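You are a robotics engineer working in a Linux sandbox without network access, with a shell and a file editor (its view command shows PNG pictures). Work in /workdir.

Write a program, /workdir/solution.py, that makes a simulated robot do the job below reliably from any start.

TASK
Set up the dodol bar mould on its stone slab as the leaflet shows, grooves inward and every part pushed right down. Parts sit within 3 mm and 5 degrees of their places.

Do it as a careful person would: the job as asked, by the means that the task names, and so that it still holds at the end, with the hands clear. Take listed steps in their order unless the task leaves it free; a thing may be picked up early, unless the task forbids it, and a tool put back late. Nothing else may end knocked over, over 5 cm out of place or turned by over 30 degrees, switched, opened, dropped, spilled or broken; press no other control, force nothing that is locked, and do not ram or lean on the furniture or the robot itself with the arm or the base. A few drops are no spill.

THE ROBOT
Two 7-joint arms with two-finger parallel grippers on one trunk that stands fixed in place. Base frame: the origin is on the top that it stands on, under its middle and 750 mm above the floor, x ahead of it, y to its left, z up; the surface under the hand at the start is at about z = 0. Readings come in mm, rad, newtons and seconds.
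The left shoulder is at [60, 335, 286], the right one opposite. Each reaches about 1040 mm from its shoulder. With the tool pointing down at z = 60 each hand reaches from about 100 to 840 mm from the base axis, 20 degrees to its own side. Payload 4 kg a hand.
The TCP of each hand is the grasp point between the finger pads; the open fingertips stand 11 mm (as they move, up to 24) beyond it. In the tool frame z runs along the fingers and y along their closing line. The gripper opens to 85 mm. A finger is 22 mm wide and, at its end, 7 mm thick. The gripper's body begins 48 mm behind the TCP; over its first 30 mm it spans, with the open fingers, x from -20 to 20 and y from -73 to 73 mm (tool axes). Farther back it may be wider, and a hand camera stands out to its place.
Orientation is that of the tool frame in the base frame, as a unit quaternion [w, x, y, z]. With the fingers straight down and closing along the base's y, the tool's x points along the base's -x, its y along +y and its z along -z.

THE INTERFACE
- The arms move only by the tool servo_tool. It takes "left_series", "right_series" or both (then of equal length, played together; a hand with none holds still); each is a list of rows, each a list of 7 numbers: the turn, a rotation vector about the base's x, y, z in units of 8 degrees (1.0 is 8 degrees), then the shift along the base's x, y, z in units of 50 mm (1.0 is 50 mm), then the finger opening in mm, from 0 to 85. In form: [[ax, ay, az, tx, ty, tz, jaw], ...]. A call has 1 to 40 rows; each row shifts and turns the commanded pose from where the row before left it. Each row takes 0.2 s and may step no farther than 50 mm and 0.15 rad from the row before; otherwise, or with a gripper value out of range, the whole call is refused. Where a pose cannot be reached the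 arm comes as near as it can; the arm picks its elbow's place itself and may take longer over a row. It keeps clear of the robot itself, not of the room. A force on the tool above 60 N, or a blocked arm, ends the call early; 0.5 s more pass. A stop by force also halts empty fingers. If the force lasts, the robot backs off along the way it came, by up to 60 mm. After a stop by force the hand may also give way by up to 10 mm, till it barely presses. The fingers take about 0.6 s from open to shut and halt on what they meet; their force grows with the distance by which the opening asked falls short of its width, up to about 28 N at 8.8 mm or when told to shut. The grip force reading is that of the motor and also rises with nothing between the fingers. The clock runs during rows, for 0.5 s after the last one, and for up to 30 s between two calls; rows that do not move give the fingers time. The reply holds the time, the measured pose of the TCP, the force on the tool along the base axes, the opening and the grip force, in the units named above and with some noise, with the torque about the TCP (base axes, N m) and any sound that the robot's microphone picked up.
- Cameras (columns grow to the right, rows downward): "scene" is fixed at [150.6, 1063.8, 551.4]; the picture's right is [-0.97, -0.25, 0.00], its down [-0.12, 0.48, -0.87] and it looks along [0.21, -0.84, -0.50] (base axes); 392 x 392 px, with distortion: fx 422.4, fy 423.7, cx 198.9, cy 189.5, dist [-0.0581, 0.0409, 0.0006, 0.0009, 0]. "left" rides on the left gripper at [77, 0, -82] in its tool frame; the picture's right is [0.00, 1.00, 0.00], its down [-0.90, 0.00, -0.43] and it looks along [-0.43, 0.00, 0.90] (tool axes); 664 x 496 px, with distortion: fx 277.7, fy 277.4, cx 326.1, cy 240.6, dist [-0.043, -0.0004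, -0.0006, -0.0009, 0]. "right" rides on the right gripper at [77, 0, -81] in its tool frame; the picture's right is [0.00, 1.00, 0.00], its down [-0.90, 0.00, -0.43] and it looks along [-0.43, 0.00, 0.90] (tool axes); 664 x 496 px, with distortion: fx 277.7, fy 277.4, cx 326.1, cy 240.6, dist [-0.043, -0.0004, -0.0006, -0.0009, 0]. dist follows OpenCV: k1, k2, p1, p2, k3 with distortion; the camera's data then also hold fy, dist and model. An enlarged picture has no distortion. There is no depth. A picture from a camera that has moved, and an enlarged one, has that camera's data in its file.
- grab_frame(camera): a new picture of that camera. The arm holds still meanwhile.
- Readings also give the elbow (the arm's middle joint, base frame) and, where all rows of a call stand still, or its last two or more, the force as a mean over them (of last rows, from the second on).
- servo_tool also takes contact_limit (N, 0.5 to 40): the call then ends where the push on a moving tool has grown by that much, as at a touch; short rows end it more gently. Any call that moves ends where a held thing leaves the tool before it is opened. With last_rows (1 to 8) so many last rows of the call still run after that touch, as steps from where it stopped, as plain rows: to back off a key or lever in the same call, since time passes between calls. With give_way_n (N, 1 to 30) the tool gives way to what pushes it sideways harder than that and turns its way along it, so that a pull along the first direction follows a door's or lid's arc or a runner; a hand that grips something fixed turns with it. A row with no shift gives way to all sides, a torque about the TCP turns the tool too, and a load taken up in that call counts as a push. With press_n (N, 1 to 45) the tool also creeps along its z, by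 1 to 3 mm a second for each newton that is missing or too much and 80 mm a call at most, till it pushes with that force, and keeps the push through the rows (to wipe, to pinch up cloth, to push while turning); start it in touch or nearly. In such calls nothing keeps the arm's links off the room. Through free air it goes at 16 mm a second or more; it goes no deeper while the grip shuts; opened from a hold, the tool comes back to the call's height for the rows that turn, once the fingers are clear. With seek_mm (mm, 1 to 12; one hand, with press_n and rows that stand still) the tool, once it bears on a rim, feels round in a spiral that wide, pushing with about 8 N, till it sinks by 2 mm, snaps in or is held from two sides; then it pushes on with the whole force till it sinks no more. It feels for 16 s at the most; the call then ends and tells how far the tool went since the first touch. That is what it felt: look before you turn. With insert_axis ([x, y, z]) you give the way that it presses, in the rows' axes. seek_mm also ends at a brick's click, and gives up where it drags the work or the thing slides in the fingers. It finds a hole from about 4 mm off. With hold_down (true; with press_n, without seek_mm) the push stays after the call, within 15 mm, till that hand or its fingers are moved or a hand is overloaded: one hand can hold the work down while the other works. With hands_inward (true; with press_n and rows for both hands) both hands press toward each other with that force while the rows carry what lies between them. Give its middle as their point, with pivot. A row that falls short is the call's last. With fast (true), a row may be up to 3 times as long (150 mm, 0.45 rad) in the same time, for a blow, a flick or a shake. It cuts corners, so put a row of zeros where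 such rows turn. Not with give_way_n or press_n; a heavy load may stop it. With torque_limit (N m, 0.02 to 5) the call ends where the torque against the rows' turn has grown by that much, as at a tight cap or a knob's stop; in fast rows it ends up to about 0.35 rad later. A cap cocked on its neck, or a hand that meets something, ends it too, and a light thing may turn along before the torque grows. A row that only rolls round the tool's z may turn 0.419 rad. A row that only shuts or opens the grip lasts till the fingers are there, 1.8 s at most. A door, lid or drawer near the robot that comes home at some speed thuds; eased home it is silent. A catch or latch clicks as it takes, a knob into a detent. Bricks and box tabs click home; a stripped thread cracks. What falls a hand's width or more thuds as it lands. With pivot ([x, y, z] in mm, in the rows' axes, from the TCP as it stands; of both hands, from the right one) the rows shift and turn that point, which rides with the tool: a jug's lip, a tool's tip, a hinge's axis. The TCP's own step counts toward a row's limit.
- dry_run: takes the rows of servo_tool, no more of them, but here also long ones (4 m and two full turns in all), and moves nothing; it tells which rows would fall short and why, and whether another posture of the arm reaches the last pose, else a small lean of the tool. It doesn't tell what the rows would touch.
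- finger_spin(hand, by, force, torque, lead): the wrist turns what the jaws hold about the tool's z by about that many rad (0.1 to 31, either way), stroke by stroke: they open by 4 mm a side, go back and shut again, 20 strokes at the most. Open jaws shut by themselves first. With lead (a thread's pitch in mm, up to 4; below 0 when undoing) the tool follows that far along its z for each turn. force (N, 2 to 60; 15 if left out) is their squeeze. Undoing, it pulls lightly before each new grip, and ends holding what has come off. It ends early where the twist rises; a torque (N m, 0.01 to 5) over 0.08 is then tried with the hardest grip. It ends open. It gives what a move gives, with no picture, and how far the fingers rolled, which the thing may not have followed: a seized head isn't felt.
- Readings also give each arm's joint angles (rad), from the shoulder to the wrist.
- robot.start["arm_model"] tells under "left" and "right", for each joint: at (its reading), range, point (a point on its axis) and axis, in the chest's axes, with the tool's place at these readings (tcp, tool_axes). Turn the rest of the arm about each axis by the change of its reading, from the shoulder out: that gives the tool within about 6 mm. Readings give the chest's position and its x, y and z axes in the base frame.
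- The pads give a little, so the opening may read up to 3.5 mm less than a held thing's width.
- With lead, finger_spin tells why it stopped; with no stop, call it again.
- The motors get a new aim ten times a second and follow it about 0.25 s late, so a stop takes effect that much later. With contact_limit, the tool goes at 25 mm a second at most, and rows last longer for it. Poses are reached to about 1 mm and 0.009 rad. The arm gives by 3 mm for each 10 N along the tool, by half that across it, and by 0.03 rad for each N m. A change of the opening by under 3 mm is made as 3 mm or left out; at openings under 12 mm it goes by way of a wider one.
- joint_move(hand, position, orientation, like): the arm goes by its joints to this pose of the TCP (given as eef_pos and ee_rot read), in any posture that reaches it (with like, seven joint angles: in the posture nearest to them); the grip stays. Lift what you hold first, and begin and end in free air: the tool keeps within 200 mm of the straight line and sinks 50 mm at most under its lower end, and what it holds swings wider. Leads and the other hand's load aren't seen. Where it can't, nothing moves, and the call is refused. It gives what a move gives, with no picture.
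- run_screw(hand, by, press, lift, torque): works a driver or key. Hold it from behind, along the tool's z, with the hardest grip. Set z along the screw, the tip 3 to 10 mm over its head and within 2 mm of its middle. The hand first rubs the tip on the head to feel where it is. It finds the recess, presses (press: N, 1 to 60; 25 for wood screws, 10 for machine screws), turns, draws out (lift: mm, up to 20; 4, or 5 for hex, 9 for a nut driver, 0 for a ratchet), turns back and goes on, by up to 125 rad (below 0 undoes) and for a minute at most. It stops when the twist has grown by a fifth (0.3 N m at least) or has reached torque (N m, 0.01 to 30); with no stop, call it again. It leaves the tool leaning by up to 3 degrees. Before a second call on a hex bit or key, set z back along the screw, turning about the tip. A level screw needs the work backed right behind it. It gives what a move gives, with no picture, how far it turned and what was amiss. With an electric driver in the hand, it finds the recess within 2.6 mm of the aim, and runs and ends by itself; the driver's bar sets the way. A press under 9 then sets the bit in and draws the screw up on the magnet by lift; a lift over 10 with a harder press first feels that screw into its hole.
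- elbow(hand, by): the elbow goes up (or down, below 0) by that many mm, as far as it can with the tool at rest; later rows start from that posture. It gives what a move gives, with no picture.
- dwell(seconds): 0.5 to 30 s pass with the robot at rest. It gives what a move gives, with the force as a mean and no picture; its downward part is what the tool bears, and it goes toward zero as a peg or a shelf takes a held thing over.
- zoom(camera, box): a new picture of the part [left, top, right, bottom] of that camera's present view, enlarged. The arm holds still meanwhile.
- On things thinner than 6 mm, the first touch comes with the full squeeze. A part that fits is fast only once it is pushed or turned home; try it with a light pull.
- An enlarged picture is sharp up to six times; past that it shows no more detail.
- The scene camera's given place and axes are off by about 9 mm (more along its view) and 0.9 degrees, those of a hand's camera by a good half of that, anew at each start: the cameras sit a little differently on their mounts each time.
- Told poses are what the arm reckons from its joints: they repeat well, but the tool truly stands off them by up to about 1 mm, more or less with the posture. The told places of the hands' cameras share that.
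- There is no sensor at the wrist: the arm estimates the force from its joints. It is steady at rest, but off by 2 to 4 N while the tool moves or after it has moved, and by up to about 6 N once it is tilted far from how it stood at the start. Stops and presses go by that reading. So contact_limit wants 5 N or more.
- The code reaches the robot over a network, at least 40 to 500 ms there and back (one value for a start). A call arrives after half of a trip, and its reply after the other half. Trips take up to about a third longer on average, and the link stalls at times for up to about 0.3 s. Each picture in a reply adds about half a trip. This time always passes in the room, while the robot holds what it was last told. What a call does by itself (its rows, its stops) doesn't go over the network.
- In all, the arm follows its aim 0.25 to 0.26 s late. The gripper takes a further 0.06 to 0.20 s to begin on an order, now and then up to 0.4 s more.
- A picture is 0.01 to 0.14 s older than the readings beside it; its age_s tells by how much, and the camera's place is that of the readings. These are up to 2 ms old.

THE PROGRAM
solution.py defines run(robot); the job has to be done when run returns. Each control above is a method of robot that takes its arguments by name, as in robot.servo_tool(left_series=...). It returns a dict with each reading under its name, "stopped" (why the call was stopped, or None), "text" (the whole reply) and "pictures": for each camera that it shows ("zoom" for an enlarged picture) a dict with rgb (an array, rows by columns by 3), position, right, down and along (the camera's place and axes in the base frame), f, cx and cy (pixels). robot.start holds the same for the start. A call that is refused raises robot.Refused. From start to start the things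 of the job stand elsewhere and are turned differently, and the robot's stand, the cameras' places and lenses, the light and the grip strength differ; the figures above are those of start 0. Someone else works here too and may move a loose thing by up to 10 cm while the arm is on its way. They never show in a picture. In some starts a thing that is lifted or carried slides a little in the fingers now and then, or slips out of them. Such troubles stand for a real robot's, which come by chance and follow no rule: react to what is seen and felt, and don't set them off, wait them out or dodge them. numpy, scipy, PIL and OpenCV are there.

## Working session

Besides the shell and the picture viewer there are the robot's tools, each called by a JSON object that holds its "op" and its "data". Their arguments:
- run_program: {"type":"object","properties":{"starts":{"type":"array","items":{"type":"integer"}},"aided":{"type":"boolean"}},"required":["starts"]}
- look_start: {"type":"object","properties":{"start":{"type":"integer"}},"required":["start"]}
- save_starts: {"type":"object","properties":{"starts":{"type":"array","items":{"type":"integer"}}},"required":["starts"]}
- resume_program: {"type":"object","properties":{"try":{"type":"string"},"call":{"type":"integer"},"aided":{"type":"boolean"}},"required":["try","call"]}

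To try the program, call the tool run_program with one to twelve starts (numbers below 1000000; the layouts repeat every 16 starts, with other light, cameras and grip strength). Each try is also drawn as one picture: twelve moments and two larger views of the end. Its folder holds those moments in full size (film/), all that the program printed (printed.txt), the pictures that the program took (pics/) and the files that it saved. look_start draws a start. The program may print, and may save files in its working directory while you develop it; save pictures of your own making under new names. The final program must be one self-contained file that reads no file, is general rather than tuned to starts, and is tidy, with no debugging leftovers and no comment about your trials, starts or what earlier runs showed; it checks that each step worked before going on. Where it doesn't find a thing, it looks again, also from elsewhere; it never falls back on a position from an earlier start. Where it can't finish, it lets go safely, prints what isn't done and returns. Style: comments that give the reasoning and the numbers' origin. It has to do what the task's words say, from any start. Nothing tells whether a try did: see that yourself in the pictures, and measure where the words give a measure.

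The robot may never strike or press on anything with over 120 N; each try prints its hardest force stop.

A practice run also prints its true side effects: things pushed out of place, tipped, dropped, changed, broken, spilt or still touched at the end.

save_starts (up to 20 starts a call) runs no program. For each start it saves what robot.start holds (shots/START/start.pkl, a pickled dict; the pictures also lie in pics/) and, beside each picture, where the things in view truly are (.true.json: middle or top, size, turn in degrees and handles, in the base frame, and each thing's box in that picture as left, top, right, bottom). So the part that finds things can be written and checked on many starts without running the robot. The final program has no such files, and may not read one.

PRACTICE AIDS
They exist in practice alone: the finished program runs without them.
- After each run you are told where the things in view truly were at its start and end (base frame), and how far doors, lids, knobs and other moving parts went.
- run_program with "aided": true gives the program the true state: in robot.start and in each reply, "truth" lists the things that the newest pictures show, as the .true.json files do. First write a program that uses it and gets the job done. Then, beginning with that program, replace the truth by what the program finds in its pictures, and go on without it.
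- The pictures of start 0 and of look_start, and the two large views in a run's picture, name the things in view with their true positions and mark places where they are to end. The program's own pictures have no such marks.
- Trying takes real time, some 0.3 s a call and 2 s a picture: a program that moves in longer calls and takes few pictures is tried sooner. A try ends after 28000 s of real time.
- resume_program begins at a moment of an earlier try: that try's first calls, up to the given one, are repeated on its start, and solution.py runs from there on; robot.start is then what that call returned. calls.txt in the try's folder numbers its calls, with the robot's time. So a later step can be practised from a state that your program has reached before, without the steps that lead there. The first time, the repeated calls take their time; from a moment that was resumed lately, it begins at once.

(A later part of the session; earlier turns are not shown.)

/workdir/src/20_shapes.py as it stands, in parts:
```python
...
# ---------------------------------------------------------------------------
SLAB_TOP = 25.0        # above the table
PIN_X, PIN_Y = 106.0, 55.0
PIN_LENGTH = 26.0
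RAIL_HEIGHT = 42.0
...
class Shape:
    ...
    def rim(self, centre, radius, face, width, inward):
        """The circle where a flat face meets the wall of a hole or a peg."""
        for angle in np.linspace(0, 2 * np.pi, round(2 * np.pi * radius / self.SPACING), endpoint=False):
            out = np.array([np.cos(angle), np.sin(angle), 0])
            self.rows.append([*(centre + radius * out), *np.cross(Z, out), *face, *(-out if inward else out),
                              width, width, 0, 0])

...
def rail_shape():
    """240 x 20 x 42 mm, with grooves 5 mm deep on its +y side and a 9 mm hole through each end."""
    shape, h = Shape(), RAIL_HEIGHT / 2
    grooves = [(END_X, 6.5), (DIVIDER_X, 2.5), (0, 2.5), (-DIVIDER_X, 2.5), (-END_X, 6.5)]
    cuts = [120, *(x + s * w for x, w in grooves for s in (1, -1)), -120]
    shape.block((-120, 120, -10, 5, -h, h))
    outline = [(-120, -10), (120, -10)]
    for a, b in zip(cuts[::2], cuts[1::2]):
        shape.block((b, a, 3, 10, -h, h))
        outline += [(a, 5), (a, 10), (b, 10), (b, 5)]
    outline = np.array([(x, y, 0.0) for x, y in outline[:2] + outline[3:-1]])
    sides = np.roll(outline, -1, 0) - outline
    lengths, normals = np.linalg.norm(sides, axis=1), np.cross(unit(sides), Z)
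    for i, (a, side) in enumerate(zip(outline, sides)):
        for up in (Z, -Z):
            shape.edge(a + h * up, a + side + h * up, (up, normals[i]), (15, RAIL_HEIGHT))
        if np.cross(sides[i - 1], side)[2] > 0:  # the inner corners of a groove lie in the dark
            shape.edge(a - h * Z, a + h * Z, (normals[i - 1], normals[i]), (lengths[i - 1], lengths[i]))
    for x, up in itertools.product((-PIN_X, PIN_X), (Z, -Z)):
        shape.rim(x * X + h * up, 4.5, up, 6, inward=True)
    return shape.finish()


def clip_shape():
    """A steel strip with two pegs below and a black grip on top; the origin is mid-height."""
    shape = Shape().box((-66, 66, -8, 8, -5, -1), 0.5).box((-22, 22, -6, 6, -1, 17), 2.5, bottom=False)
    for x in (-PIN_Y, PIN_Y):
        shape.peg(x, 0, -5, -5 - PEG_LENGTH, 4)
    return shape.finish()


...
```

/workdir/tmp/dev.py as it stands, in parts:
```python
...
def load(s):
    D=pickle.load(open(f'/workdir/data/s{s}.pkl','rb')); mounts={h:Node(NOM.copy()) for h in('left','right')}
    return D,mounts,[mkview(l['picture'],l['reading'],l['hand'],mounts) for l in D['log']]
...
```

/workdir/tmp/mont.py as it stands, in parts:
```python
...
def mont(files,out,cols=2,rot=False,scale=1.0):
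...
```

```bash
cd /workdir && cat src/30_kinematics.py src/40_vision.py && cat tmp/dev.py tmp/mont.py tmp/collect_tail.py
```

```text
class Chain:
    """Kinematics of one arm, from the joint axes that the robot tells."""

    def __init__(self, model, chest):
        self.limits = np.array(model["range"])
        self.points = carry(chest, model["point"])
        self.axes = unit(np.array(model["axis"]) @ chest[:3, :3].T)
        self.tool = chest @ pose(model["tcp"], Rotation.from_matrix(np.array(model["tool_axes"]).T).as_matrix())
        # Restate the model for all readings at zero: the arm then stands straight
        # up, and its axes lie along z and y by turns.
        frames = self.frames(-np.array(model["at"]))
        self.points = np.array([carry(F, p) for F, p in zip(frames, self.points)])
        self.axes = np.array([F[:3, :3] @ a for F, a in zip(frames, self.axes)])
        self.tool = frames[-1] @ self.tool
        self.signs = np.sign(self.axes[np.arange(7), [2, 1, 2, 1, 2, 1, 2]])
        self.shoulder = np.r_[self.points[0, :2], self.points[1, 2]]
        self.upper, self.fore = np.diff(self.points[[1, 3, 5], 2])
        self.wrist_in_tool = carry(inverse(self.tool), self.points[5])

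    def frames(self, q):
        F, frames = np.eye(4), []
        for point, axis, angle in zip(self.points, self.axes, q):
            R = rodrigues(axis * angle)
            F = F @ pose(point - R @ point, R)
            frames.append(F)
        return frames

    def forward(self, q):
        """Tool pose and the places of shoulder, elbow and wrist."""
        F = self.frames(q)
        return F[6] @ self.tool, np.array([carry(F[i], self.points[i]) for i in (1, 3, 5)])

    def postures(self, T, swivel):
        """Joint angles that reach T with joint 3 at swivel (0: elbow straight up)."""
        wrist = carry(T, self.wrist_in_tool)
        aim, q = wrist.copy(), np.zeros(7)
        for _ in range(3):  # later rounds take out the few mm by which the axes miss each other
            d = aim - self.shoulder
            cosine = (d @ d - self.upper ** 2 - self.fore ** 2) / (2 * self.upper * self.fore)
            if abs(cosine) >= 1:
                return []
            bend = np.arccos(cosine)
            out, side = self.fore * np.sin(bend) * np.array([np.cos(swivel), np.sin(swivel)])
            if np.hypot(*d[:2]) <= abs(side):
                return []
            ahead = np.sqrt(d[:2] @ d[:2] - side ** 2)
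            q[:4] = self.signs[:4] * [np.arctan2(d[1], d[0]) - np.arctan2(side, ahead),
                                      np.arctan2(ahead, d[2]) - np.arctan2(out, self.upper + self.fore * cosine),
                                      swivel, bend]
            F = self.frames(q[:4])[3]
            aim += wrist - carry(F, self.points[5])
        M = F[:3, :3].T @ T[:3, :3] @ self.tool[:3, :3].T
        euler = np.array([np.arctan2(M[1, 2], M[0, 2]), np.arccos(np.clip(M[2, 2], -1, 1)),
                          np.arctan2(M[2, 1], -M[2, 0])])
        both = [euler, euler * [1, -1, 1] + [np.pi, 0, np.pi]]
        return [np.r_[q[:4], (self.signs[4:] * e + np.pi) % (2 * np.pi) - np.pi] for e in both]

    def slack(self, q):
        """How far (rad) each joint is from its nearer stop."""
        return np.minimum(q - self.limits[:, 0], self.limits[:, 1] - q)


# ---------------------------------------------------------------------------
# Measuring: the models' edges are laid onto the edges in the pictures.
# ---------------------------------------------------------------------------
class Node:
    """A pose that a fit may adjust, given relative to its parent."""

    def __init__(self, local, parent=None):
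        self.local, self.parent = local, parent

    def world(self):
        return self.local if self.parent is None else self.parent.world() @ self.local

    def lineage(self):
        return [(self, self.world())] + ([] if self.parent is None else self.parent.lineage())

    def hang_on(self, parent):
        """Ride on another parent (or on none) from now on, without moving."""
        self.local = self.world() if parent is None else inverse(parent.world()) @ self.world()
        self.parent = parent


class Thing(Node):
    def __init__(self, kind, local, parent=None):
        super().__init__(local, parent)
        self.kind, self.shape = kind, SHAPES[kind]

    def solid(self):
        return self.shape.solid.moved(self.world())


class View:
    """A picture. station is the tool's pose when it was taken, mount the camera's pose on the tool."""

    def __init__(self, picture, station, mount, blockers):
        self.rgb = np.ascontiguousarray(picture["rgb"][..., :3])
        self.smooth = cv2.GaussianBlur(self.rgb.astype(np.float32), (0, 0), 0.8)
        self.focal = np.array([picture["f"], picture.get("fy", picture["f"])])
        self.centre = np.array([picture["cx"], picture["cy"]])
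        self.lens = np.array(picture.get("dist", np.zeros(5)), float)
        self.size = np.array(self.rgb.shape[1::-1])
        self.station, self.mount, self.blockers = station, mount, blockers

    def camera(self):
        return self.station.world() @ self.mount.local

    def project(self, points):
        """Pixels and depths of base-frame points; those out of sight fall outside the picture."""
        p = carry(inverse(self.camera()), points)
        depth = np.maximum(p[..., 2], 1.0)
        x, y = np.clip(p[..., 0] / depth, -1.8, 1.8), np.clip(p[..., 1] / depth, -1.8, 1.8)
        x[p[..., 2] < 20] = 1.8
        k1, k2, p1, p2, k3 = self.lens
        r2 = x * x + y * y
        radial = 1 + r2 * (k1 + r2 * (k2 + r2 * k3))
        lensed = np.stack([x * radial + 2 * p1 * x * y + p2 * (r2 + 2 * x * x),
                           y * radial + p1 * (r2 + 2 * y * y) + 2 * p2 * x * y], -1)
        return lensed * self.focal + self.centre, depth

    def inside(self, pixels, margin=0):
        return ((pixels >= margin) & (pixels <= self.size - 1 - margin)).all(-1)

    def sample(self, image, pixels):
        return cv2.remap(image, pixels.astype(np.float32), None, cv2.INTER_LINEAR, borderMode=cv2.BORDER_REPLICATE)


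class Match:
    """The visible edge points of a thing in a view, each with the picture's edge nearest to it."""

    def __init__(self, view, thing, others, reach):
        self.view, self.thing = view, thing
        self.choose_points(others)
        if len(self.points):
            self.search(reach)

    def choose_points(self, others):
        view, shape, T = self.view, self.thing.shape, self.thing.world()
        eye = view.camera()[:3, 3]
        sight = carry(inverse(T), eye) - shape.points
        scale = view.focal[0] / np.linalg.norm(sight, axis=1)  # pixels per mm
        sight = unit(sight)
        across = np.cross(shape.tangents, sight)
        facing = np.einsum("nkj,nj->nk", shape.normals, sight)
        spaced = shape.ranks < shape.SPACING * scale * np.linalg.norm(across, axis=1) / 5  # one in 5 pixels
        i = np.nonzero(spaced & ((facing > 0).any(1) | (shape.sides != 0)))[0]
        across, facing, scale, middle = unit(across[i]), facing[i], scale[i], unit(shape.normals[i].sum(1))
        # A rounded edge shows as its outline, or with both faces in sight as a crease on its middle.
        crease = (facing > 0).all(1)
        outward = across * np.where(shape.sides[i] != 0, shape.sides[i], np.sign((across * middle).sum(1)))[:, None]
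        local = shape.points[i] + shape.radii[i, None] * np.where(crease[:, None], middle, outward)
        points = carry(T, local)
        pixels, _ = view.project(points)
        k = np.nonzero(view.inside(pixels, 5))[0]
        k = k[~(shape.core.moved(T) + others + view.blockers).hides(points[k], eye)]
        way = unit(view.project(points[k] + 0.1 * shape.tangents[i[k]] @ T[:3, :3].T)[0] - pixels[k])
        self.points, self.pixels, self.scale, self.crease = local[k], pixels[k], scale[k], crease[k]
        self.way, self.normal = way, way[:, ::-1] * [-1, 1]
        # Doubt, in pixels: of the picture, of the model, of a crease's place on its
        # rounding, and of two edges that a narrow face brings close together.
        narrow = np.maximum(facing[k], 0) * shape.widths[i[k]] * self.scale[:, None]
        self.doubt = np.sqrt(0.3 ** 2 + self.scale ** 2 * (0.08 ** 2 + (0.5 * self.crease * shape.radii[i[k]]) ** 2)
                             + ((narrow * np.exp(-(narrow / 4) ** 2)) ** 2).sum(1))

    def search(self, reach):
        """Find the edge within reach (mm) across each point, to a fraction of a pixel."""
        self.reach = np.clip(reach * self.scale, 2.0, 30.0)
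        most = int(self.reach.max()) + 3
        steps = np.arange(-most, most + 1.0)
        line = self.pixels[:, None] + steps[:, None] * self.normal[:, None]
        profile = sum(self.view.sample(self.view.smooth, line + s * self.way[:, None]) for s in (-1.5, 0, 1.5)) / 3
        slope = (profile[:, 2:] - profile[:, :-2]) / 2
        # Wood on the wooden table differs in tint rather than in brightness, so tint counts more.
        strength = np.sqrt((slope ** 2).mean(2) + 2 * (np.diff(slope, axis=2) ** 2).sum(2))
        before, here, after = strength[:, :-2], strength[:, 1:-1], strength[:, 2:]
        steps = steps[2:-2]
        merit = np.sqrt(here) * np.exp(-(steps / self.reach[:, None]) ** 2)
        merit[(here < before) | (here <= after) | (np.abs(steps) > self.reach[:, None] + 0.5)] = 0
        at = np.arange(len(merit)), merit.argmax(1)
        bend = np.minimum(before[at] - 2 * here[at] + after[at], -1e-6)
        self.offset = steps[at[1]] + np.clip(0.5 * (before[at] - after[at]) / bend, -0.5, 0.5)
        # Grain and noise reach about 2.5 grey levels a pixel; a clear edge has 8 or more.
        self.trust = np.clip((here[at] - 2.5) / 5.5, 0, 1) * (merit[at] > 0)
        self.found = self.pixels + self.offset[:, None] * self.normal


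def fit(views, things, free, reaches, around=()):
    """Adjust the free nodes till the things' edges lie on the pictures' edges.

    free maps each node to its doubt: three mm and three degrees about its present pose.
    reaches (mm) narrow the edge search round by round; the things in around only hide others.
    Returns the covariance of each free node.
    """
    slot = {node: slice(6 * i, 6 * i + 6) for i, node in enumerate(free)}
    begun = {node: node.local for node in free}
    stiffness = np.concatenate([np.r_[d[:3], np.radians(d[3:])] for d in free.values()]) ** -2.0
    for reach in reaches:
        matches = match_all(views, things, around, reach)
        for width in (0.6, 0.35, 0.25):
            H = np.diag(stiffness)
            b = -stiffness * np.concatenate([to_vector(inverse(begun[n]) @ n.local) for n in free])
            for m in matches:
                camera = m.view.camera()
                points = carry(m.thing.world(), m.points)
                pixels, depth = m.view.project(points)
                miss = ((pixels - m.found) * m.normal).sum(1)
                ray = carry(inverse(camera), points)[:, :2] / depth[:, None]
                pull = np.c_[m.normal, -(m.normal * ray).sum(1)] @ camera[:3, :3].T * (m.view.focal[0] / depth)[:, None]
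                J = np.zeros((len(miss), len(b)))
                for sign, line in ((1, m.thing.lineage()), (-1, m.view.station.lineage() + [(m.view.mount, camera)])):
                    for node, T in line:
                        if node in slot:
                            g = sign * pull @ T[:3, :3]
                            J[:, slot[node]] += np.c_[g, np.cross(carry(inverse(T), points), g)]
                # Neighbouring points err together, so about eight of them count as one.
                cut = np.maximum(width * m.reach, 2 * m.doubt)
                weight = m.trust / m.doubt ** 2 / 8 / (1 + (miss / cut) ** 2) ** 2
                H += J.T @ (weight[:, None] * J)
                b -= J.T @ (weight * miss)
            step = np.linalg.solve(H, b)
            for node in free:
                node.local = node.local @ from_vector(step[slot[node]])
    covariance = np.linalg.inv(H)
    return {node: covariance[s, s] for node, s in slot.items()}


def match_all(views, things, around, reach):
    cores = {t: t.shape.core.moved(t.world()) for t in (*things, *around)}
    matches = []
    for thing in things:
        others = Boxes.join(c for t, c in cores.items() if t is not thing)
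        matches += [Match(view, thing, others, reach) for view in views]
    return [m for m in matches if len(m.points)]


def support(views, thing, around=(), slack=0.4):
    """The share of a thing's visible edge points that lie on an edge (within slack mm), and their number."""
    matches = match_all(views, [thing], around, 2 * slack)
    if not matches:
        return 0.0, 0
    hits = np.concatenate([np.minimum(2 * m.trust, 1) * (np.abs(m.offset) < 0.6 + slack * m.scale + m.doubt)
                           for m in matches])
    return hits.mean(), len(hits)


import sys,pickle,time,glob
sys.path.insert(0,'/workdir/tmp')
from mont import mont
for f in sorted(glob.glob('/workdir/src/*.py')): exec(compile(open(f).read(),f,'exec'))
np.set_printoptions(precision=2,suppress=True,linewidth=170)
def qpose(r,h):
    q=r[h+'_ee_rot']; return pose(r[h+'_eef_pos'],Rotation.from_quat([*q[1:],q[0]]).as_matrix())
def cpose(p): return pose(p['position'],Rotation.from_matrix(np.c_[p['right'],p['down'],p['along']]).as_matrix())
NOM=pose((76.85,0,-81.4),np.c_[[0,1,0],[-np.cos(np.radians(25.5)),0,-np.sin(np.radians(25.5))],[-np.sin(np.radians(25.5)),0,np.cos(np.radians(25.5))]])
def mkview(pic,r,h,mounts,station=None):
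    st=station or Node(cpose(pic)@inverse(NOM)); o='left' if h=='right' else 'right'
    bl=(finger_boxes(r[h+'_gripper_width'])+PALM).grown(3).moved(st.local)+(finger_boxes(r[o+'_gripper_width'])+PALM+WRIST+CAMERAS).grown(3).moved(qpose(r,o))
    bl+=Boxes.spanning((12,108,282,378,0,330),(12,108,-378,-282,0,330))
    v=View(pic,st,mounts[h],bl); v.hand=h; v.reading=r; return v
def load(s):
    D=pickle.load(open(f'/workdir/data/s{s}.pkl','rb')); mounts={h:Node(NOM.copy()) for h in('left','right')}
    return D,mounts,[mkview(l['picture'],l['reading'],l['hand'],mounts) for l in D['log']]
def overlay(v,things,around=(),k=1,boxes=None,reach=1):
    im=cv2.resize(v.rgb[:,:,::-1],None,fx=k,fy=k,interpolation=cv2.INTER_CUBIC)
    P=lambda p:tuple(np.round(((p+.5)*k-.5)*8).astype(int).tolist())
    for m in match_all([v],things,around,reach):
        for p,o,t,d,sc in zip(m.pixels,m.offset,m.trust,m.doubt,m.scale):
            cv2.circle(im,P(p),8,(0,255,0) if t>.3 and abs(o)<.6+.2*sc else (0,0,255),-1,cv2.LINE_AA,3)
    if boxes is not None:
        for c in boxes.corners():
            for i in range(8):
                for b in (1,2,4):
                    if not i&b:
                        p,_=v.project(np.linspace(c[i],c[i|b],8))
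                        for a,bb in zip(p,p[1:]):
                            if v.inside(a,-50) and v.inside(bb,-50): cv2.line(im,P(a),P(bb),(255,255,0),1,cv2.LINE_AA,3)
    return im
def desc(T):
    return f"[{T[0,3]:.1f} {T[1,3]:.1f} {T[2,3]:.1f}] yaw {heading(T[:3,0]):.1f} pitch {np.degrees(np.arcsin(T[2,0])):.1f} roll {np.degrees(np.arctan2(T[2,1],T[2,2])):.1f}"
KIND={'grooved side rail':'rail','end board':'end board','mould divider':'divider','tie clip':'clip','stone mould slab':'slab','bar mould parts board':'tray','bar mould leaflet':'leaflet'}
def edge_offsets(V,thing,around=(),reach=2,minn=8):
    sh=thing.shape; T=thing.world(); from scipy.spatial import cKDTree
    key=np.round(np.c_[sh.tangents,sh.normals.reshape(-1,6),sh.points-(sh.points*sh.tangents).sum(1)[:,None]*sh.tangents],1)
    gid=np.r_[0,np.cumsum(np.abs(np.diff(key,axis=0)).max(1)>.05)]
    tree=cKDTree(sh.points); rows={}
    for m in match_all(V,[thing],around,reach):
        P=carry(T,m.points); g=np.stack([((m.view.project(P+.01*T[:3,k])[0]-m.pixels)*m.normal).sum(1)/.01 for k in range(3)],1)
        for j,gg,o,t,d,c in zip(gid[tree.query(m.points)[1]],g,m.offset,m.trust,m.doubt,m.crease):
            if t>.5: rows.setdefault(j,[]).append([*gg/d,o/d,c])
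    for j,r in sorted(rows.items()):
        r=np.array(r)
        if len(r)<minn: continue
        w=np.ones(len(r))
        for _ in range(6):
            A=r[:,:3]; H=A.T@(w[:,None]*A)+np.eye(3)*2; x=np.linalg.solve(H,A.T@(w*r[:,3])); w=1/(1+(r[:,3]-A@x)**2)
        p=sh.points[gid==j]
        print('  ',p[0],p[-1],len(r),'off',x,'sd',np.sqrt(np.diag(np.linalg.inv(H))*4).round(1),'crease %.1f'%r[:,4].mean())
import sys,cv2,numpy as np
def mont(files,out,cols=2,rot=False,scale=1.0):
    ims=[cv2.imread(f) if isinstance(f,str) else f for f in files]
    if rot: ims=[i[::-1,::-1] for i in ims]
    H=max(i.shape[0] for i in ims);W=max(i.shape[1] for i in ims)
    ims=[cv2.copyMakeBorder(i,0,H-i.shape[0],0,W-i.shape[1],cv2.BORDER_CONSTANT) for i in ims]
    while len(ims)%cols: ims.append(np.zeros_like(ims[0]))
    m=np.vstack([np.hstack(ims[i:i+cols]) for i in range(0,len(ims),cols)])
    if scale!=1: m=cv2.resize(m,None,fx=scale,fy=scale,interpolation=cv2.INTER_AREA)
    cv2.imwrite(out,m)
if __name__=='__main__':
    a=sys.argv[1:]
    mont(a[3:],a[0],int(a[1]),a[2]=='1')
import pickle
DOWN=turn(Y,180)
def vertical(x,y,z,yaw,lean=0): return shift(x,y,z)@turn(Z,yaw)@turn(Y,-lean)@DOWN
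def run(robot):
    S=robot.start; chest=pose(S['chest position'],np.array(S['chest axes']).T)
    C={h:Chain(S['arm_model'][h],chest) for h in ('left','right')}
    st={'r':S}; log=[]; truth={}
    def note(r):
        for t in r.get('truth',[]): truth[(t['name'],tuple(t['centre']))]={k:v for k,v in t.items() if k!='box'}
    note(S)
    def go(h,T):
        best=None
        for sw in (0,.3,-.3):
            for q in C[h].postures(T,sw):
                if C[h].slack(q).min()>.05 and abs(q[4])<2 and best is None: best=q
        if best is None: print('no ik',h,T[:3,3]); return False
        x=Rotation.from_matrix(T[:3,:3]).as_quat()
        try: r=robot.joint_move(hand=h,position=T[:3,3].tolist(),orientation=[x[3],*x[:3]],like=best.tolist())
        except robot.Refused as e: print('refused',h,T[:3,3],e); return False
        st['r']=r
        if r['stopped'] or np.abs(best-r[h+'_joint angles']).max()>.1: print(h,T[:3,3],r['stopped'],np.round(best-r[h+'_joint angles'],2))
        return True
    def pic(h,tag):
        r=robot.grab_frame(camera=h); note(r); log.append(dict(tag=tag,hand=h,reading={k:v for k,v in st['r'].items() if k not in('pictures','truth','text')},picture=r['pictures'][h]))
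    sg={'left':1,'right':-1}
    order=sorted(sg,key=lambda h:sg[h]*S[h+'_eef_pos'][1])
    for h in order:
        go(h,vertical(400,sg[h]*200,380,180)) 
    for h in order: pic(h,'first')
    sx,sy=[t for t in truth.values() if 'slab' in t['name']][0]['centre'][:2]
    park=lambda h: vertical(380,sg[h]*max(sg[h]*sy+330,200),340,180)
    for h in sorted(sg,key=lambda h:-sg[h]*sy): go(h,park(h))
    for h in order:
        s=sg[h]; cy=sy+s*310
        for x,dy,yaw,lean in ((480,-30,90,8),(290,-30,90,8),(330,0,180,15),(290,30,-90,8),(480,30,-90,8)):
            if go(h,vertical(x,cy+dy,330,yaw,lean)): pic(h,'parts')
        for yaw,lean in ((180-s*100,0),(180,15),(180+s*100,15)):
            T=vertical(sx,sy,25,yaw,lean)@shift(-45,0,-190)
            if go(h,T): pic(h,'slab')
        go(h,park(h))
    pickle.dump(dict(start={k:v for k,v in S.items() if k not in('truth','text')},log=log,truth=list(truth.values())),open('log.pkl','wb'))
```

```bash
cd /workdir && cat tmp/t1.py tmp/t2.py; ls runs runs/004_start14 shots/0 shots/0/pics; python -c "
import pickle
for s in range(16):
    D=pickle.load(open(f'data/s{s}.pkl','rb'))
    print('---',s)
    for t in D['truth']: print('  ',{k:v for k,v in t.items()})
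    if s>0: break
"
```

```text
exec(open('/workdir/tmp/dev.py').read())
for s in (14,0,3,5):
    D,M,V=load(s)
    t=[t for t in D['truth'] if 'slab' in t['name']][0]
    slab=Thing('slab',shift(*t['centre'][:2],25)@turn(Z,t['yaw']))
    t0=time.time()
    free={slab:(2,2,.5,.1,.1,1),**{m:(5,5,5,1,1,1) for m in M.values()}}
    fit(V,[slab],free,(10,6,3))
    free.update({v.station:(.5,.5,.5,.05,.05,.05) for v in V})
    c=fit(V,[slab],free,(2,1,1))
    print(s,time.time()-t0,desc(slab.world()),t['centre'],t['yaw'],support(V,slab))
    for h,m in M.items():
        d=to_vector(m.local@inverse(NOM)); print('  ',h,m.local[:3,3]-NOM[:3,3],np.degrees(d[3:]),np.sqrt(np.diag(c[m]))*[1,1,1,57,57,57])
    print('  station rms',np.sqrt(np.mean([to_vector(inverse(cpose(l['picture'])@inverse(NOM))@v.station.local)**2 for l,v in zip(D['log'],V)],0))*[1,1,1,57,57,57])
    if s==14: mont([overlay(V[i],[slab],k=1.5,boxes=finger_boxes(85).__add__(PALM).moved(V[i].station.local)) for i in (8,16)],'tmp/a.png',2)
exec(open('/workdir/tmp/dev.py').read())
D,M,V=load(14)
L=pickle.load(open('runs/004_start14/log.pkl','rb'))
W=[];prev=None
for tag,h,r,rep in L:
    pic=list(rep['pictures'].values())[0]
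    W.append(mkview(pic,r,h,M,W[-1].station if 'zoom' in rep['pictures'] else None))
T=[Thing(KIND[t['name']],shift(*t['centre'][:2],{'slab':25,'tray':8}.get(KIND[t['name']],t['centre'][2]))@turn(Z,t['yaw']+(90 if KIND[t['name']]=='tray' else 0))) for t in D['truth'] if KIND[t['name']]!='leaflet']
slab=[t for t in T if t.kind=='slab'][0]
U=V+W[:17]
free={slab:(2,2,.5,.1,.1,1),**{m:(5,5,5,1,1,1) for m in M.values()}}
fit(U,[slab],free,(10,6,3),T)
for t in T:
    if t.kind=='rail':
        a=support(U,t,T,1)[0]; t.local=t.local@turn(Z,180)
        if support(U,t,T,1)[0]<a: t.local=t.local@turn(Z,180)
free.update({t:(2,2,1,.3,.3,1) for t in T})
free.update({v.station:(.5,.5,.5,.05,.05,.05) for v in U})
fit(U,T,free,(3,2,1,1))
for h,m in M.items(): print(h,m.local[:3,3]-NOM[:3,3],np.degrees(to_vector(m.local@inverse(NOM))[3:]))
for t in T: print(t.kind,desc(t.world()),'%.2f'%support(U,t,T)[0])
print('slab'); edge_offsets(U,slab,T,3)
for k,n in (('rail',0),('clip',0),('end board',0),('divider',0)):
    t=[t for t in T if t.kind==k][n]; print(k,desc(t.world())); edge_offsets(U,t,T,1.5,12)
mont([overlay(W[i],T) for i in (8,12,10,16)],'tmp/a.png',2,True)
pickle.dump(dict(M={h:m.local for h,m in M.items()},T=[(t.kind,t.local) for t in T]),open('tmp/s14.pkl','wb'))
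runs:
002_start14
003_start14
004_start14
005_start14
006_start0
006_start3
007_start1
007_start10
007_start11
007_start12
007_start13
007_start2
007_start4
007_start5
007_start6
007_start7
007_start8
007_start9
008_start14
008_start15

runs/004_start14:
calls.txt
film
film.png
log.pkl
pics
printed.txt
solution.py

shots/0:
pics
start.pkl

shots/0/pics:
000_left.json
000_left.png
000_left.true.json
000_right.json
000_right.png
000_right.true.json
000_scene.json
000_scene.png
000_scene.true.json
--- 0
   {'name': 'stone mould slab', 'centre': [402.0, 192.0, 26.0], 'size': [260.0, 170.0, 51.0], 'yaw': -94.0, 'tilt': 0, 'foot_top_z': [0.0, 51.0]}
   {'name': 'grooved side rail', 'centre': [162.0, 503.0, 27.0], 'size': [240.0, 20.0, 42.0], 'yaw': 127.0, 'tilt': 4, 'foot_top_z': [0.0, 54.0]}
   {'name': 'grooved side rail', 'centre': [529.0, 462.0, 17.0], 'size': [240.0, 20.0, 42.0], 'yaw': 88.0, 'tilt': 70, 'foot_top_z': [0.0, 33.0]}
   {'name': 'end board', 'centre': [404.0, -130.0, 29.0], 'size': [99.0, 12.0, 42.0], 'yaw': -99.0, 'tilt': 0, 'foot_top_z': [8.0, 50.0]}
   {'name': 'end board', 'centre': [532.0, -165.0, 6.0], 'size': [99.0, 12.0, 42.0], 'yaw': 98.0, 'tilt': 90, 'foot_top_z': [0.0, 12.0]}
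   {'name': 'mould divider', 'centre': [236.0, -105.0, 34.0], 'size': [99.0, 4.0, 52.0], 'yaw': -99.0, 'tilt': 0, 'foot_top_z': [8.0, 60.0]}
   {'name': 'mould divider', 'centre': [290.0, -113.0, 34.0], 'size': [99.0, 4.0, 52.0], 'yaw': -99.0, 'tilt': 0, 'foot_top_z': [8.0, 60.0]}
   {'name': 'mould divider', 'centre': [345.0, -121.0, 34.0], 'size': [99.0, 4.0, 52.0], 'yaw': -99.0, 'tilt': 0, 'foot_top_z': [8.0, 60.0]}
   {'name': 'tie clip', 'centre': [294.0, 541.0, 25.0], 'size': [132.0, 16.0, 34.0], 'yaw': 105.0, 'tilt': 0, 'foot_top_z': [8.0, 42.0]}
   {'name': 'tie clip', 'centre': [384.0, 464.0, 27.0], 'size': [132.0, 16.0, 34.0], 'yaw': -66.0, 'tilt': 4, 'foot_top_z': [7.0, 46.0]}
   {'name': 'bar mould parts board', 'centre': [345.0, 487.0, 11.0], 'size': [270.0, 310.0, 22.0], 'yaw': -90.0, 'tilt': 0, 'foot_top_z': [0.0, 22.0]}
   {'name': 'bar mould parts board', 'centre': [345.0, -121.0, 10.0], 'size': [270.0, 310.0, 19.0], 'yaw': -99.0, 'tilt': 0, 'foot_top_z': [0.0, 19.0]}
   {'name': 'bar mould leaflet', 'centre': [637.0, 269.0, 133.0], 'size': [420.0, 193.0, 265.0], 'yaw': -92.0, 'tilt': 0, 'foot_top_z': [0.0, 265.0]}
--- 1
   {'name': 'stone mould slab', 'centre': [396.0, -56.0, 26.0], 'size': [260.0, 170.0, 51.0], 'yaw': -92.0, 'tilt': 0, 'foot_top_z': [0.0, 51.0]}
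   {'name': 'grooved side rail', 'centre': [238.0, 316.0, 29.0], 'size': [240.0, 20.0, 42.0], 'yaw': 80.0, 'tilt': 0, 'foot_top_z': [8.0, 50.0]}
   {'name': 'grooved side rail', 'centre': [312.0, 216.0, 29.0], 'size': [240.0, 20.0, 42.0], 'yaw': -101.0, 'tilt': 0, 'foot_top_z': [8.0, 50.0]}
   {'name': 'end board', 'centre': [367.0, -437.0, 29.0], 'size': [99.0, 12.0, 42.0], 'yaw': -5.0, 'tilt': 0, 'foot_top_z': [8.0, 50.0]}
   {'name': 'end board', 'centre': [453.0, -300.0, 29.0], 'size': [99.0, 12.0, 42.0], 'yaw': -4.0, 'tilt': 0, 'foot_top_z': [8.0, 50.0]}
   {'name': 'mould divider', 'centre': [240.0, -364.0, 34.0], 'size': [99.0, 4.0, 52.0], 'yaw': -89.0, 'tilt': 0, 'foot_top_z': [8.0, 60.0]}
   {'name': 'mould divider', 'centre': [295.0, -363.0, 34.0], 'size': [99.0, 4.0, 52.0], 'yaw': -89.0, 'tilt': 0, 'foot_top_z': [8.0, 60.0]}
   {'name': 'mould divider', 'centre': [350.0, -362.0, 34.0], 'size': [99.0, 4.0, 52.0], 'yaw': -89.0, 'tilt': 0, 'foot_top_z': [8.0, 60.0]}
   {'name': 'tie clip', 'centre': [370.0, 235.0, 27.0], 'size': [132.0, 16.0, 34.0], 'yaw': -91.0, 'tilt': 0, 'foot_top_z': [10.0, 44.0]}
   {'name': 'tie clip', 'centre': [442.0, 263.0, 27.0], 'size': [132.0, 16.0, 34.0], 'yaw': -117.0, 'tilt': 0, 'foot_top_z': [10.0, 44.0]}
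   {'name': 'bar mould parts board', 'centre': [350.0, -362.0, 10.0], 'size': [270.0, 310.0, 19.0], 'yaw': -89.0, 'tilt': 0, 'foot_top_z': [0.0, 19.0]}
   {'name': 'bar mould leaflet', 'centre': [625.0, 2.0, 133.0], 'size': [420.0, 193.0, 265.0], 'yaw': -89.0, 'tilt': 0, 'foot_top_z': [0.0, 265.0]}
   {'name': 'bar mould parts board', 'centre': [315.0, 236.0, 11.0], 'size': [270.0, 310.0, 22.0], 'yaw': -91.0, 'tilt': 0, 'foot_top_z': [0.0, 22.0]}
```

View /workdir/start0/pics/000_scene.png

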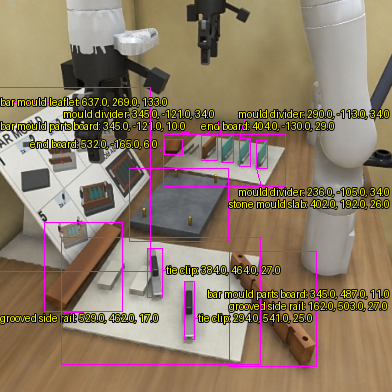

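```bash
cd /workdir && python - <<'E'
import re
s=open('src/20_shapes.py').read()
s=s.replace("PIN_X, PIN_Y = 106.0, 55.0","PIN_X, PIN_Y = 105.0, 56.0\nRAIL_Y = 55.0          # the holes sit 1 mm off the rail's middle, away from the grooves")
s=s.replace("shape.rim(x * X + h * up, 4.5, up, 6, inward=True)","shape.rim(x * X + (RAIL_Y - PIN_Y) * Y + h * up, 4.5, up, 6, inward=True)")
open('src/20_shapes.py','w').write(s)
E
python tmp/t2.py
```

```text
left [4.74 1.2  1.54] [ 0.21 -0.27 -0.44]
right [ 3.14  6.12 -4.06] [-0.08  0.36 -0.44]
slab [304.0 -10.2 26.5] yaw 94.0 pitch 0.0 roll -0.1 0.98
rail [243.6 287.6 29.0] yaw 96.6 pitch 0.0 roll 0.1 0.98
rail [327.4 312.4 28.8] yaw -65.9 pitch 0.1 roll -0.1 0.97
end board [329.4 -332.5 28.9] yaw -92.4 pitch -0.0 roll 0.0 0.92
end board [472.3 -350.9 28.6] yaw -91.3 pitch -0.1 roll -0.0 0.90
divider [241.7 -345.5 34.7] yaw -91.3 pitch 0.1 roll 0.0 0.88
divider [296.7 -346.9 33.8] yaw -91.6 pitch 0.0 roll -0.1 0.88
divider [352.0 -347.9 34.4] yaw -91.3 pitch 0.0 roll -0.0 0.92
clip [403.4 306.1 26.4] yaw -83.6 pitch 0.2 roll 0.8 0.87
clip [467.6 313.5 27.0] yaw -83.1 pitch -0.2 roll -0.2 0.89
tray [348.0 299.7 7.7] yaw 6.5 pitch 0.0 roll 0.0 1.00
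tray [351.8 -347.6 7.7] yaw -1.3 pitch 0.0 roll -0.2 1.00
slab
   [-125.75  -83.     -2.  ] [125.75 -83.    -2.  ] 760 off [0.   0.16 0.12] sd [1.4 0.  0. ] crease 0.3
   [-125.75   83.     -2.  ] [125.75  83.    -2.  ] 553 off [ 0.   -0.19  0.26] sd [1.4 0.1 0.2] crease 0.0
   [-128.    -80.75   -2.  ] [-128.     80.75   -2.  ] 336 off [ 0.06 -0.    0.19] sd [0.1 1.4 0.2] crease 0.2
   [128.   -80.75  -2.  ] [128.    80.75  -2.  ] 535 off [-0.    0.   -0.02] sd [0.  1.4 0.1] crease 0.3
   [128.   -83.   -20.75] [128.   -83.    -4.25] 24 off [-0.6  -0.04  0.  ] sd [0.4 0.2 1.4] crease 0.2
   [128.    83.   -20.75] [128.    83.    -4.25] 9 off [-0.33  0.08 -0.  ] sd [0.6 0.3 1.4] crease 0.0
   [-105.    -56.      2.25] [-105.    -56.     21.75] 61 off [-0.37 -0.35  0.  ] sd [0.2 0.2 1.4] crease 0.0
   [-105.     56.      2.25] [-105.     56.     21.75] 64 off [ 0.08 -0.12 -0.  ] sd [0.2 0.1 1.4] crease 0.0
   [105.   -56.     2.25] [105.   -56.    21.75] 127 off [ 0.07 -0.08 -0.  ] sd [0.  0.1 1.4] crease 0.0
   [105.    56.     2.25] [105.    56.    21.75] 71 off [ 0.23 -0.08 -0.  ] sd [0.2 0.1 1.4] crease 0.0
rail [243.6 287.6 29.0] yaw 96.6 pitch 0.0 roll 0.1
   [-117.75  -10.     21.  ] [117.75 -10.    21.  ] 580 off [ 0.   -0.02 -0.06] sd [1.4 0.  0.1] crease 0.5
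   [-117.75  -10.    -21.  ] [117.75 -10.   -21.  ] 229 off [ 0.    0.62 -1.26] sd [1.4 0.2 0.5] crease 0.0
   [-120.    -10.    -18.75] [-120.    -10.     18.75] 59 off [-0.22  0.24  0.  ] sd [0.2 0.2 1.4] crease 0.2
   [120.   -10.   -18.75] [120.   -10.    18.75] 14 off [0.01 0.15 0.  ] sd [0.4 0.5 1.4] crease 0.0
   [117.75  10.    21.  ] [90.75 10.   21.  ] 32 off [ 0.    0.17 -0.43] sd [1.4 0.2 0.6] crease 0.0
   [ 88.5   10.   -18.75] [88.5  10.   18.75] 17 off [ 0.06  0.14 -0.  ] sd [1.2 0.6 1.4] crease 0.2
   [73.26 10.   21.  ] [43.74 10.   21.  ] 60 off [-0.    0.04 -0.25] sd [1.4 0.1 0.5] crease 0.0
   [ 41.5   10.   -18.75] [41.5  10.   18.75] 14 off [ 0.13 -0.16 -0.  ] sd [1.  0.2 1.4] crease 0.3
   [34.26 10.   21.  ] [ 4.74 10.   21.  ] 79 off [-0.    0.01 -0.29] sd [1.4 0.  0.4] crease 0.0
   [  2.5   10.   -18.75] [ 2.5  10.   18.75] 16 off [0.45 0.07 0.  ] sd [0.5 0.7 1.4] crease 0.4
   [-4.74 10.   21.  ] [-34.26  10.    21.  ] 92 off [-0.   -0.   -0.32] sd [1.4 0.  0.4] crease 0.1
   [-36.5   10.   -18.75] [-36.5   10.    18.75] 24 off [ 0.09 -0.15  0.  ] sd [1.  0.1 1.4] crease 0.2
   [-43.74  10.    21.  ] [-73.26  10.    21.  ] 90 off [-0.    0.01 -0.27] sd [1.4 0.  0.4] crease 0.0
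   [-75.5   10.   -18.75] [-75.5   10.    18.75] 25 off [-0.13 -0.18  0.  ] sd [0.7 0.4 1.4] crease 0.3
   [-77.71   5.    21.  ] [-86.29   5.    21.  ] 25 off [-0.    0.12 -0.02] sd [1.4 0.1 0.7] crease 0.2
   [-88.5   7.5  21. ] [-88.5   7.5  21. ] 12 off [ 0.08 -0.   -0.52] sd [0.1 1.4 0.4] crease 0.2
   [-90.75  10.    21.  ] [-117.75   10.     21.  ] 77 off [-0.    0.01 -0.1 ] sd [1.4 0.  0.4] crease 0.1
   [-120.      7.73   21.  ] [-120.     -7.73   21.  ] 62 off [-0.12 -0.    0.08] sd [0.  1.4 0.1] crease 0.5
   [-120.      7.73  -21.  ] [-120.     -7.73  -21.  ] 12 off [0.13 0.   0.1 ] sd [0.7 1.4 0.8] crease 0.0
   [-120.     10.    -18.75] [-120.     10.     18.75] 42 off [ 0.19 -0.03  0.  ] sd [0.2 0.1 1.4] crease 0.3
   [-103.9     3.36   21.  ] [-103.9     3.36   21.  ] 16 off [ 0.06  0.22 -0.19] sd [1.4 0.4 1.2] crease 0.8
   [-108.05   -4.31   21.  ] [-108.05   -4.31   21.  ] 17 off [-0.04 -0.04  0.29] sd [1.1 1.  1.1] crease 0.2
   [-101.45   -3.76   21.  ] [-101.45   -3.76   21.  ] 15 off [-0.04  0.03  0.4 ] sd [0.9 1.1 0.9] crease 0.4
clip [403.4 306.1 26.4] yaw -83.6 pitch 0.2 roll 0.8
   [-63.25  -7.5   -4.5 ] [63.25 -7.5  -4.5 ] 215 off [ 0.    0.43 -0.29] sd [1.4 0.5 0.6] crease 0.0
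   [-63.25  -7.5   -1.5 ] [63.25 -7.5  -1.5 ] 397 off [ 0.    0.19 -0.14] sd [1.4 0.  0.1] crease 0.6
   [-63.25   7.5   -4.5 ] [63.25  7.5  -4.5 ] 70 off [ 0.   -1.07  0.3 ] sd [1.4 0.2 1.2] crease 0.0
   [-63.25   7.5   -1.5 ] [63.25  7.5  -1.5 ] 297 off [ 0.   -0.4  -0.23] sd [1.4 0.1 0.1] crease 0.2
   [-65.5   -5.25  -1.5 ] [-65.5    5.25  -1.5 ] 43 off [ 0.43 -0.    0.88] sd [0.2 1.4 0.5] crease 0.1
   [65.5  -5.25 -4.5 ] [65.5   5.25 -4.5 ] 23 off [-0.63 -0.    0.49] sd [0.5 1.4 1.1] crease 0.0
   [65.5  -5.25 -1.5 ] [65.5   5.25 -1.5 ] 40 off [-0.2  0.   0.3] sd [0.3 1.4 0.6] crease 0.4
   [-17.25  -3.5   14.5 ] [17.25 -3.5  14.5 ] 83 off [-0.   -0.09  0.1 ] sd [1.4 0.  0.6] crease 0.4
   [-17.25   3.5   14.5 ] [17.25  3.5  14.5 ] 131 off [-0.   -0.27  0.1 ] sd [1.4 0.  0.1] crease 0.2
   [-19.5   -1.33  14.5 ] [-19.5    1.33  14.5 ] 24 off [0.02 0.   0.11] sd [0.1 1.4 0.4] crease 0.1
   [19.5  -1.33 14.5 ] [19.5   1.33 14.5 ] 18 off [-0.04  0.    0.34] sd [0.2 1.4 0.9] crease 0.3
   [19.5  -3.5   3.71] [19.5  -3.5  12.29] 26 off [-0.12 -0.12  0.  ] sd [0.2 0.9 1.4] crease 0.4
end board [329.4 -332.5 28.9] yaw -92.4 pitch -0.0 roll 0.0
   [-46.45  -5.2  -20.2 ] [ 46.45  -5.2  -20.2 ] 49 off [ 0.    0.2  -0.04] sd [1.4 0.6 1.4] crease 0.0
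   [-46.45  -5.2   20.2 ] [46.45 -5.2  20.2 ] 114 off [ 0.   -0.09  0.03] sd [1.4 0.3 0.9] crease 0.4
   [-46.45   5.2  -20.2 ] [ 46.45   5.2  -20.2 ] 26 off [0.   0.23 0.04] sd [1.4 0.6 1.4] crease 0.0
   [-46.45   5.2   20.2 ] [46.45  5.2  20.2 ] 122 off [-0.    0.01 -0.37] sd [1.4 0.1 0.5] crease 0.5
   [-48.7   -2.96  20.2 ] [-48.7    2.96  20.2 ] 14 off [-0.11  0.    0.06] sd [0.4 1.4 0.4] crease 0.8
   [-48.7   -5.2  -17.95] [-48.7   -5.2   17.95] 31 off [ 0.79 -0.04  0.  ] sd [1.  0.4 1.4] crease 0.5
   [-48.7    5.2  -17.95] [-48.7    5.2   17.95] 35 off [0.38 0.11 0.  ] sd [0.6 0.3 1.4] crease 0.4
   [ 48.7   -5.2  -17.95] [48.7  -5.2  17.95] 16 off [-0.34 -0.03 -0.  ] sd [1.1 0.9 1.4] crease 0.1
   [ 48.7    5.2  -17.95] [48.7   5.2  17.95] 13 off [-0.1  -0.04  0.  ] sd [0.8 0.8 1.4] crease 0.1
divider [241.7 -345.5 34.7] yaw -91.3 pitch 0.1 roll 0.0
   [-46.45  -1.2   25.2 ] [46.45 -1.2  25.2 ] 115 off [-0.   -0.02 -0.78] sd [1.4 0.6 1. ] crease 0.0
   [-46.45   1.2  -25.2 ] [ 46.45   1.2  -25.2 ] 64 off [-0.   -0.18 -0.2 ] sd [1.4 0.5 0.9] crease 0.0
   [-46.45   1.2   25.2 ] [46.45  1.2  25.2 ] 114 off [ 0.   -0.45  1.94] sd [1.4 0.7 1.1] crease 1.0
   [-48.7   -1.2  -22.96] [-48.7   -1.2   22.96] 41 off [0.78 0.13 0.  ] sd [0.7 0.7 1.4] crease 0.0
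   [-48.7    1.2  -22.96] [-48.7    1.2   22.96] 43 off [-0.08 -0.47 -0.  ] sd [0.4 0.5 1.4] crease 0.8
   [ 48.7    1.2  -22.96] [48.7   1.2  22.96] 36 off [-0.17  0.14  0.  ] sd [0.4 0.3 1.4] crease 0.1
```

```bash
cd /workdir && sed -i 's/^SLAB_TOP = 25.0 /SLAB_TOP = 26.0 /; s/^PIN_LENGTH = 26.0/PIN_LENGTH = 25.0/; s/box((-66, 66, -8, 8, -5, -1), 0.5)/box((-66, 66, -7.8, 7.8, -5, -1), 0.5)/' src/20_shapes.py && cat > tmp/t3.py <<'E'
exec(open('/workdir/tmp/dev.py').read())
ims=[]
for s in range(16):
    D,M,V=load(s)
    i=[k for k,l in enumerate(D['log']) if l['tag']=='parts' and l['hand']==('left' if s%2 else 'right')][2]
    ims.append(V[i].rgb[:300,:,::-1])
mont(ims,'tmp/a.png',4,False,.62)
E
python tmp/t3.py
```

```text
(no output)
```

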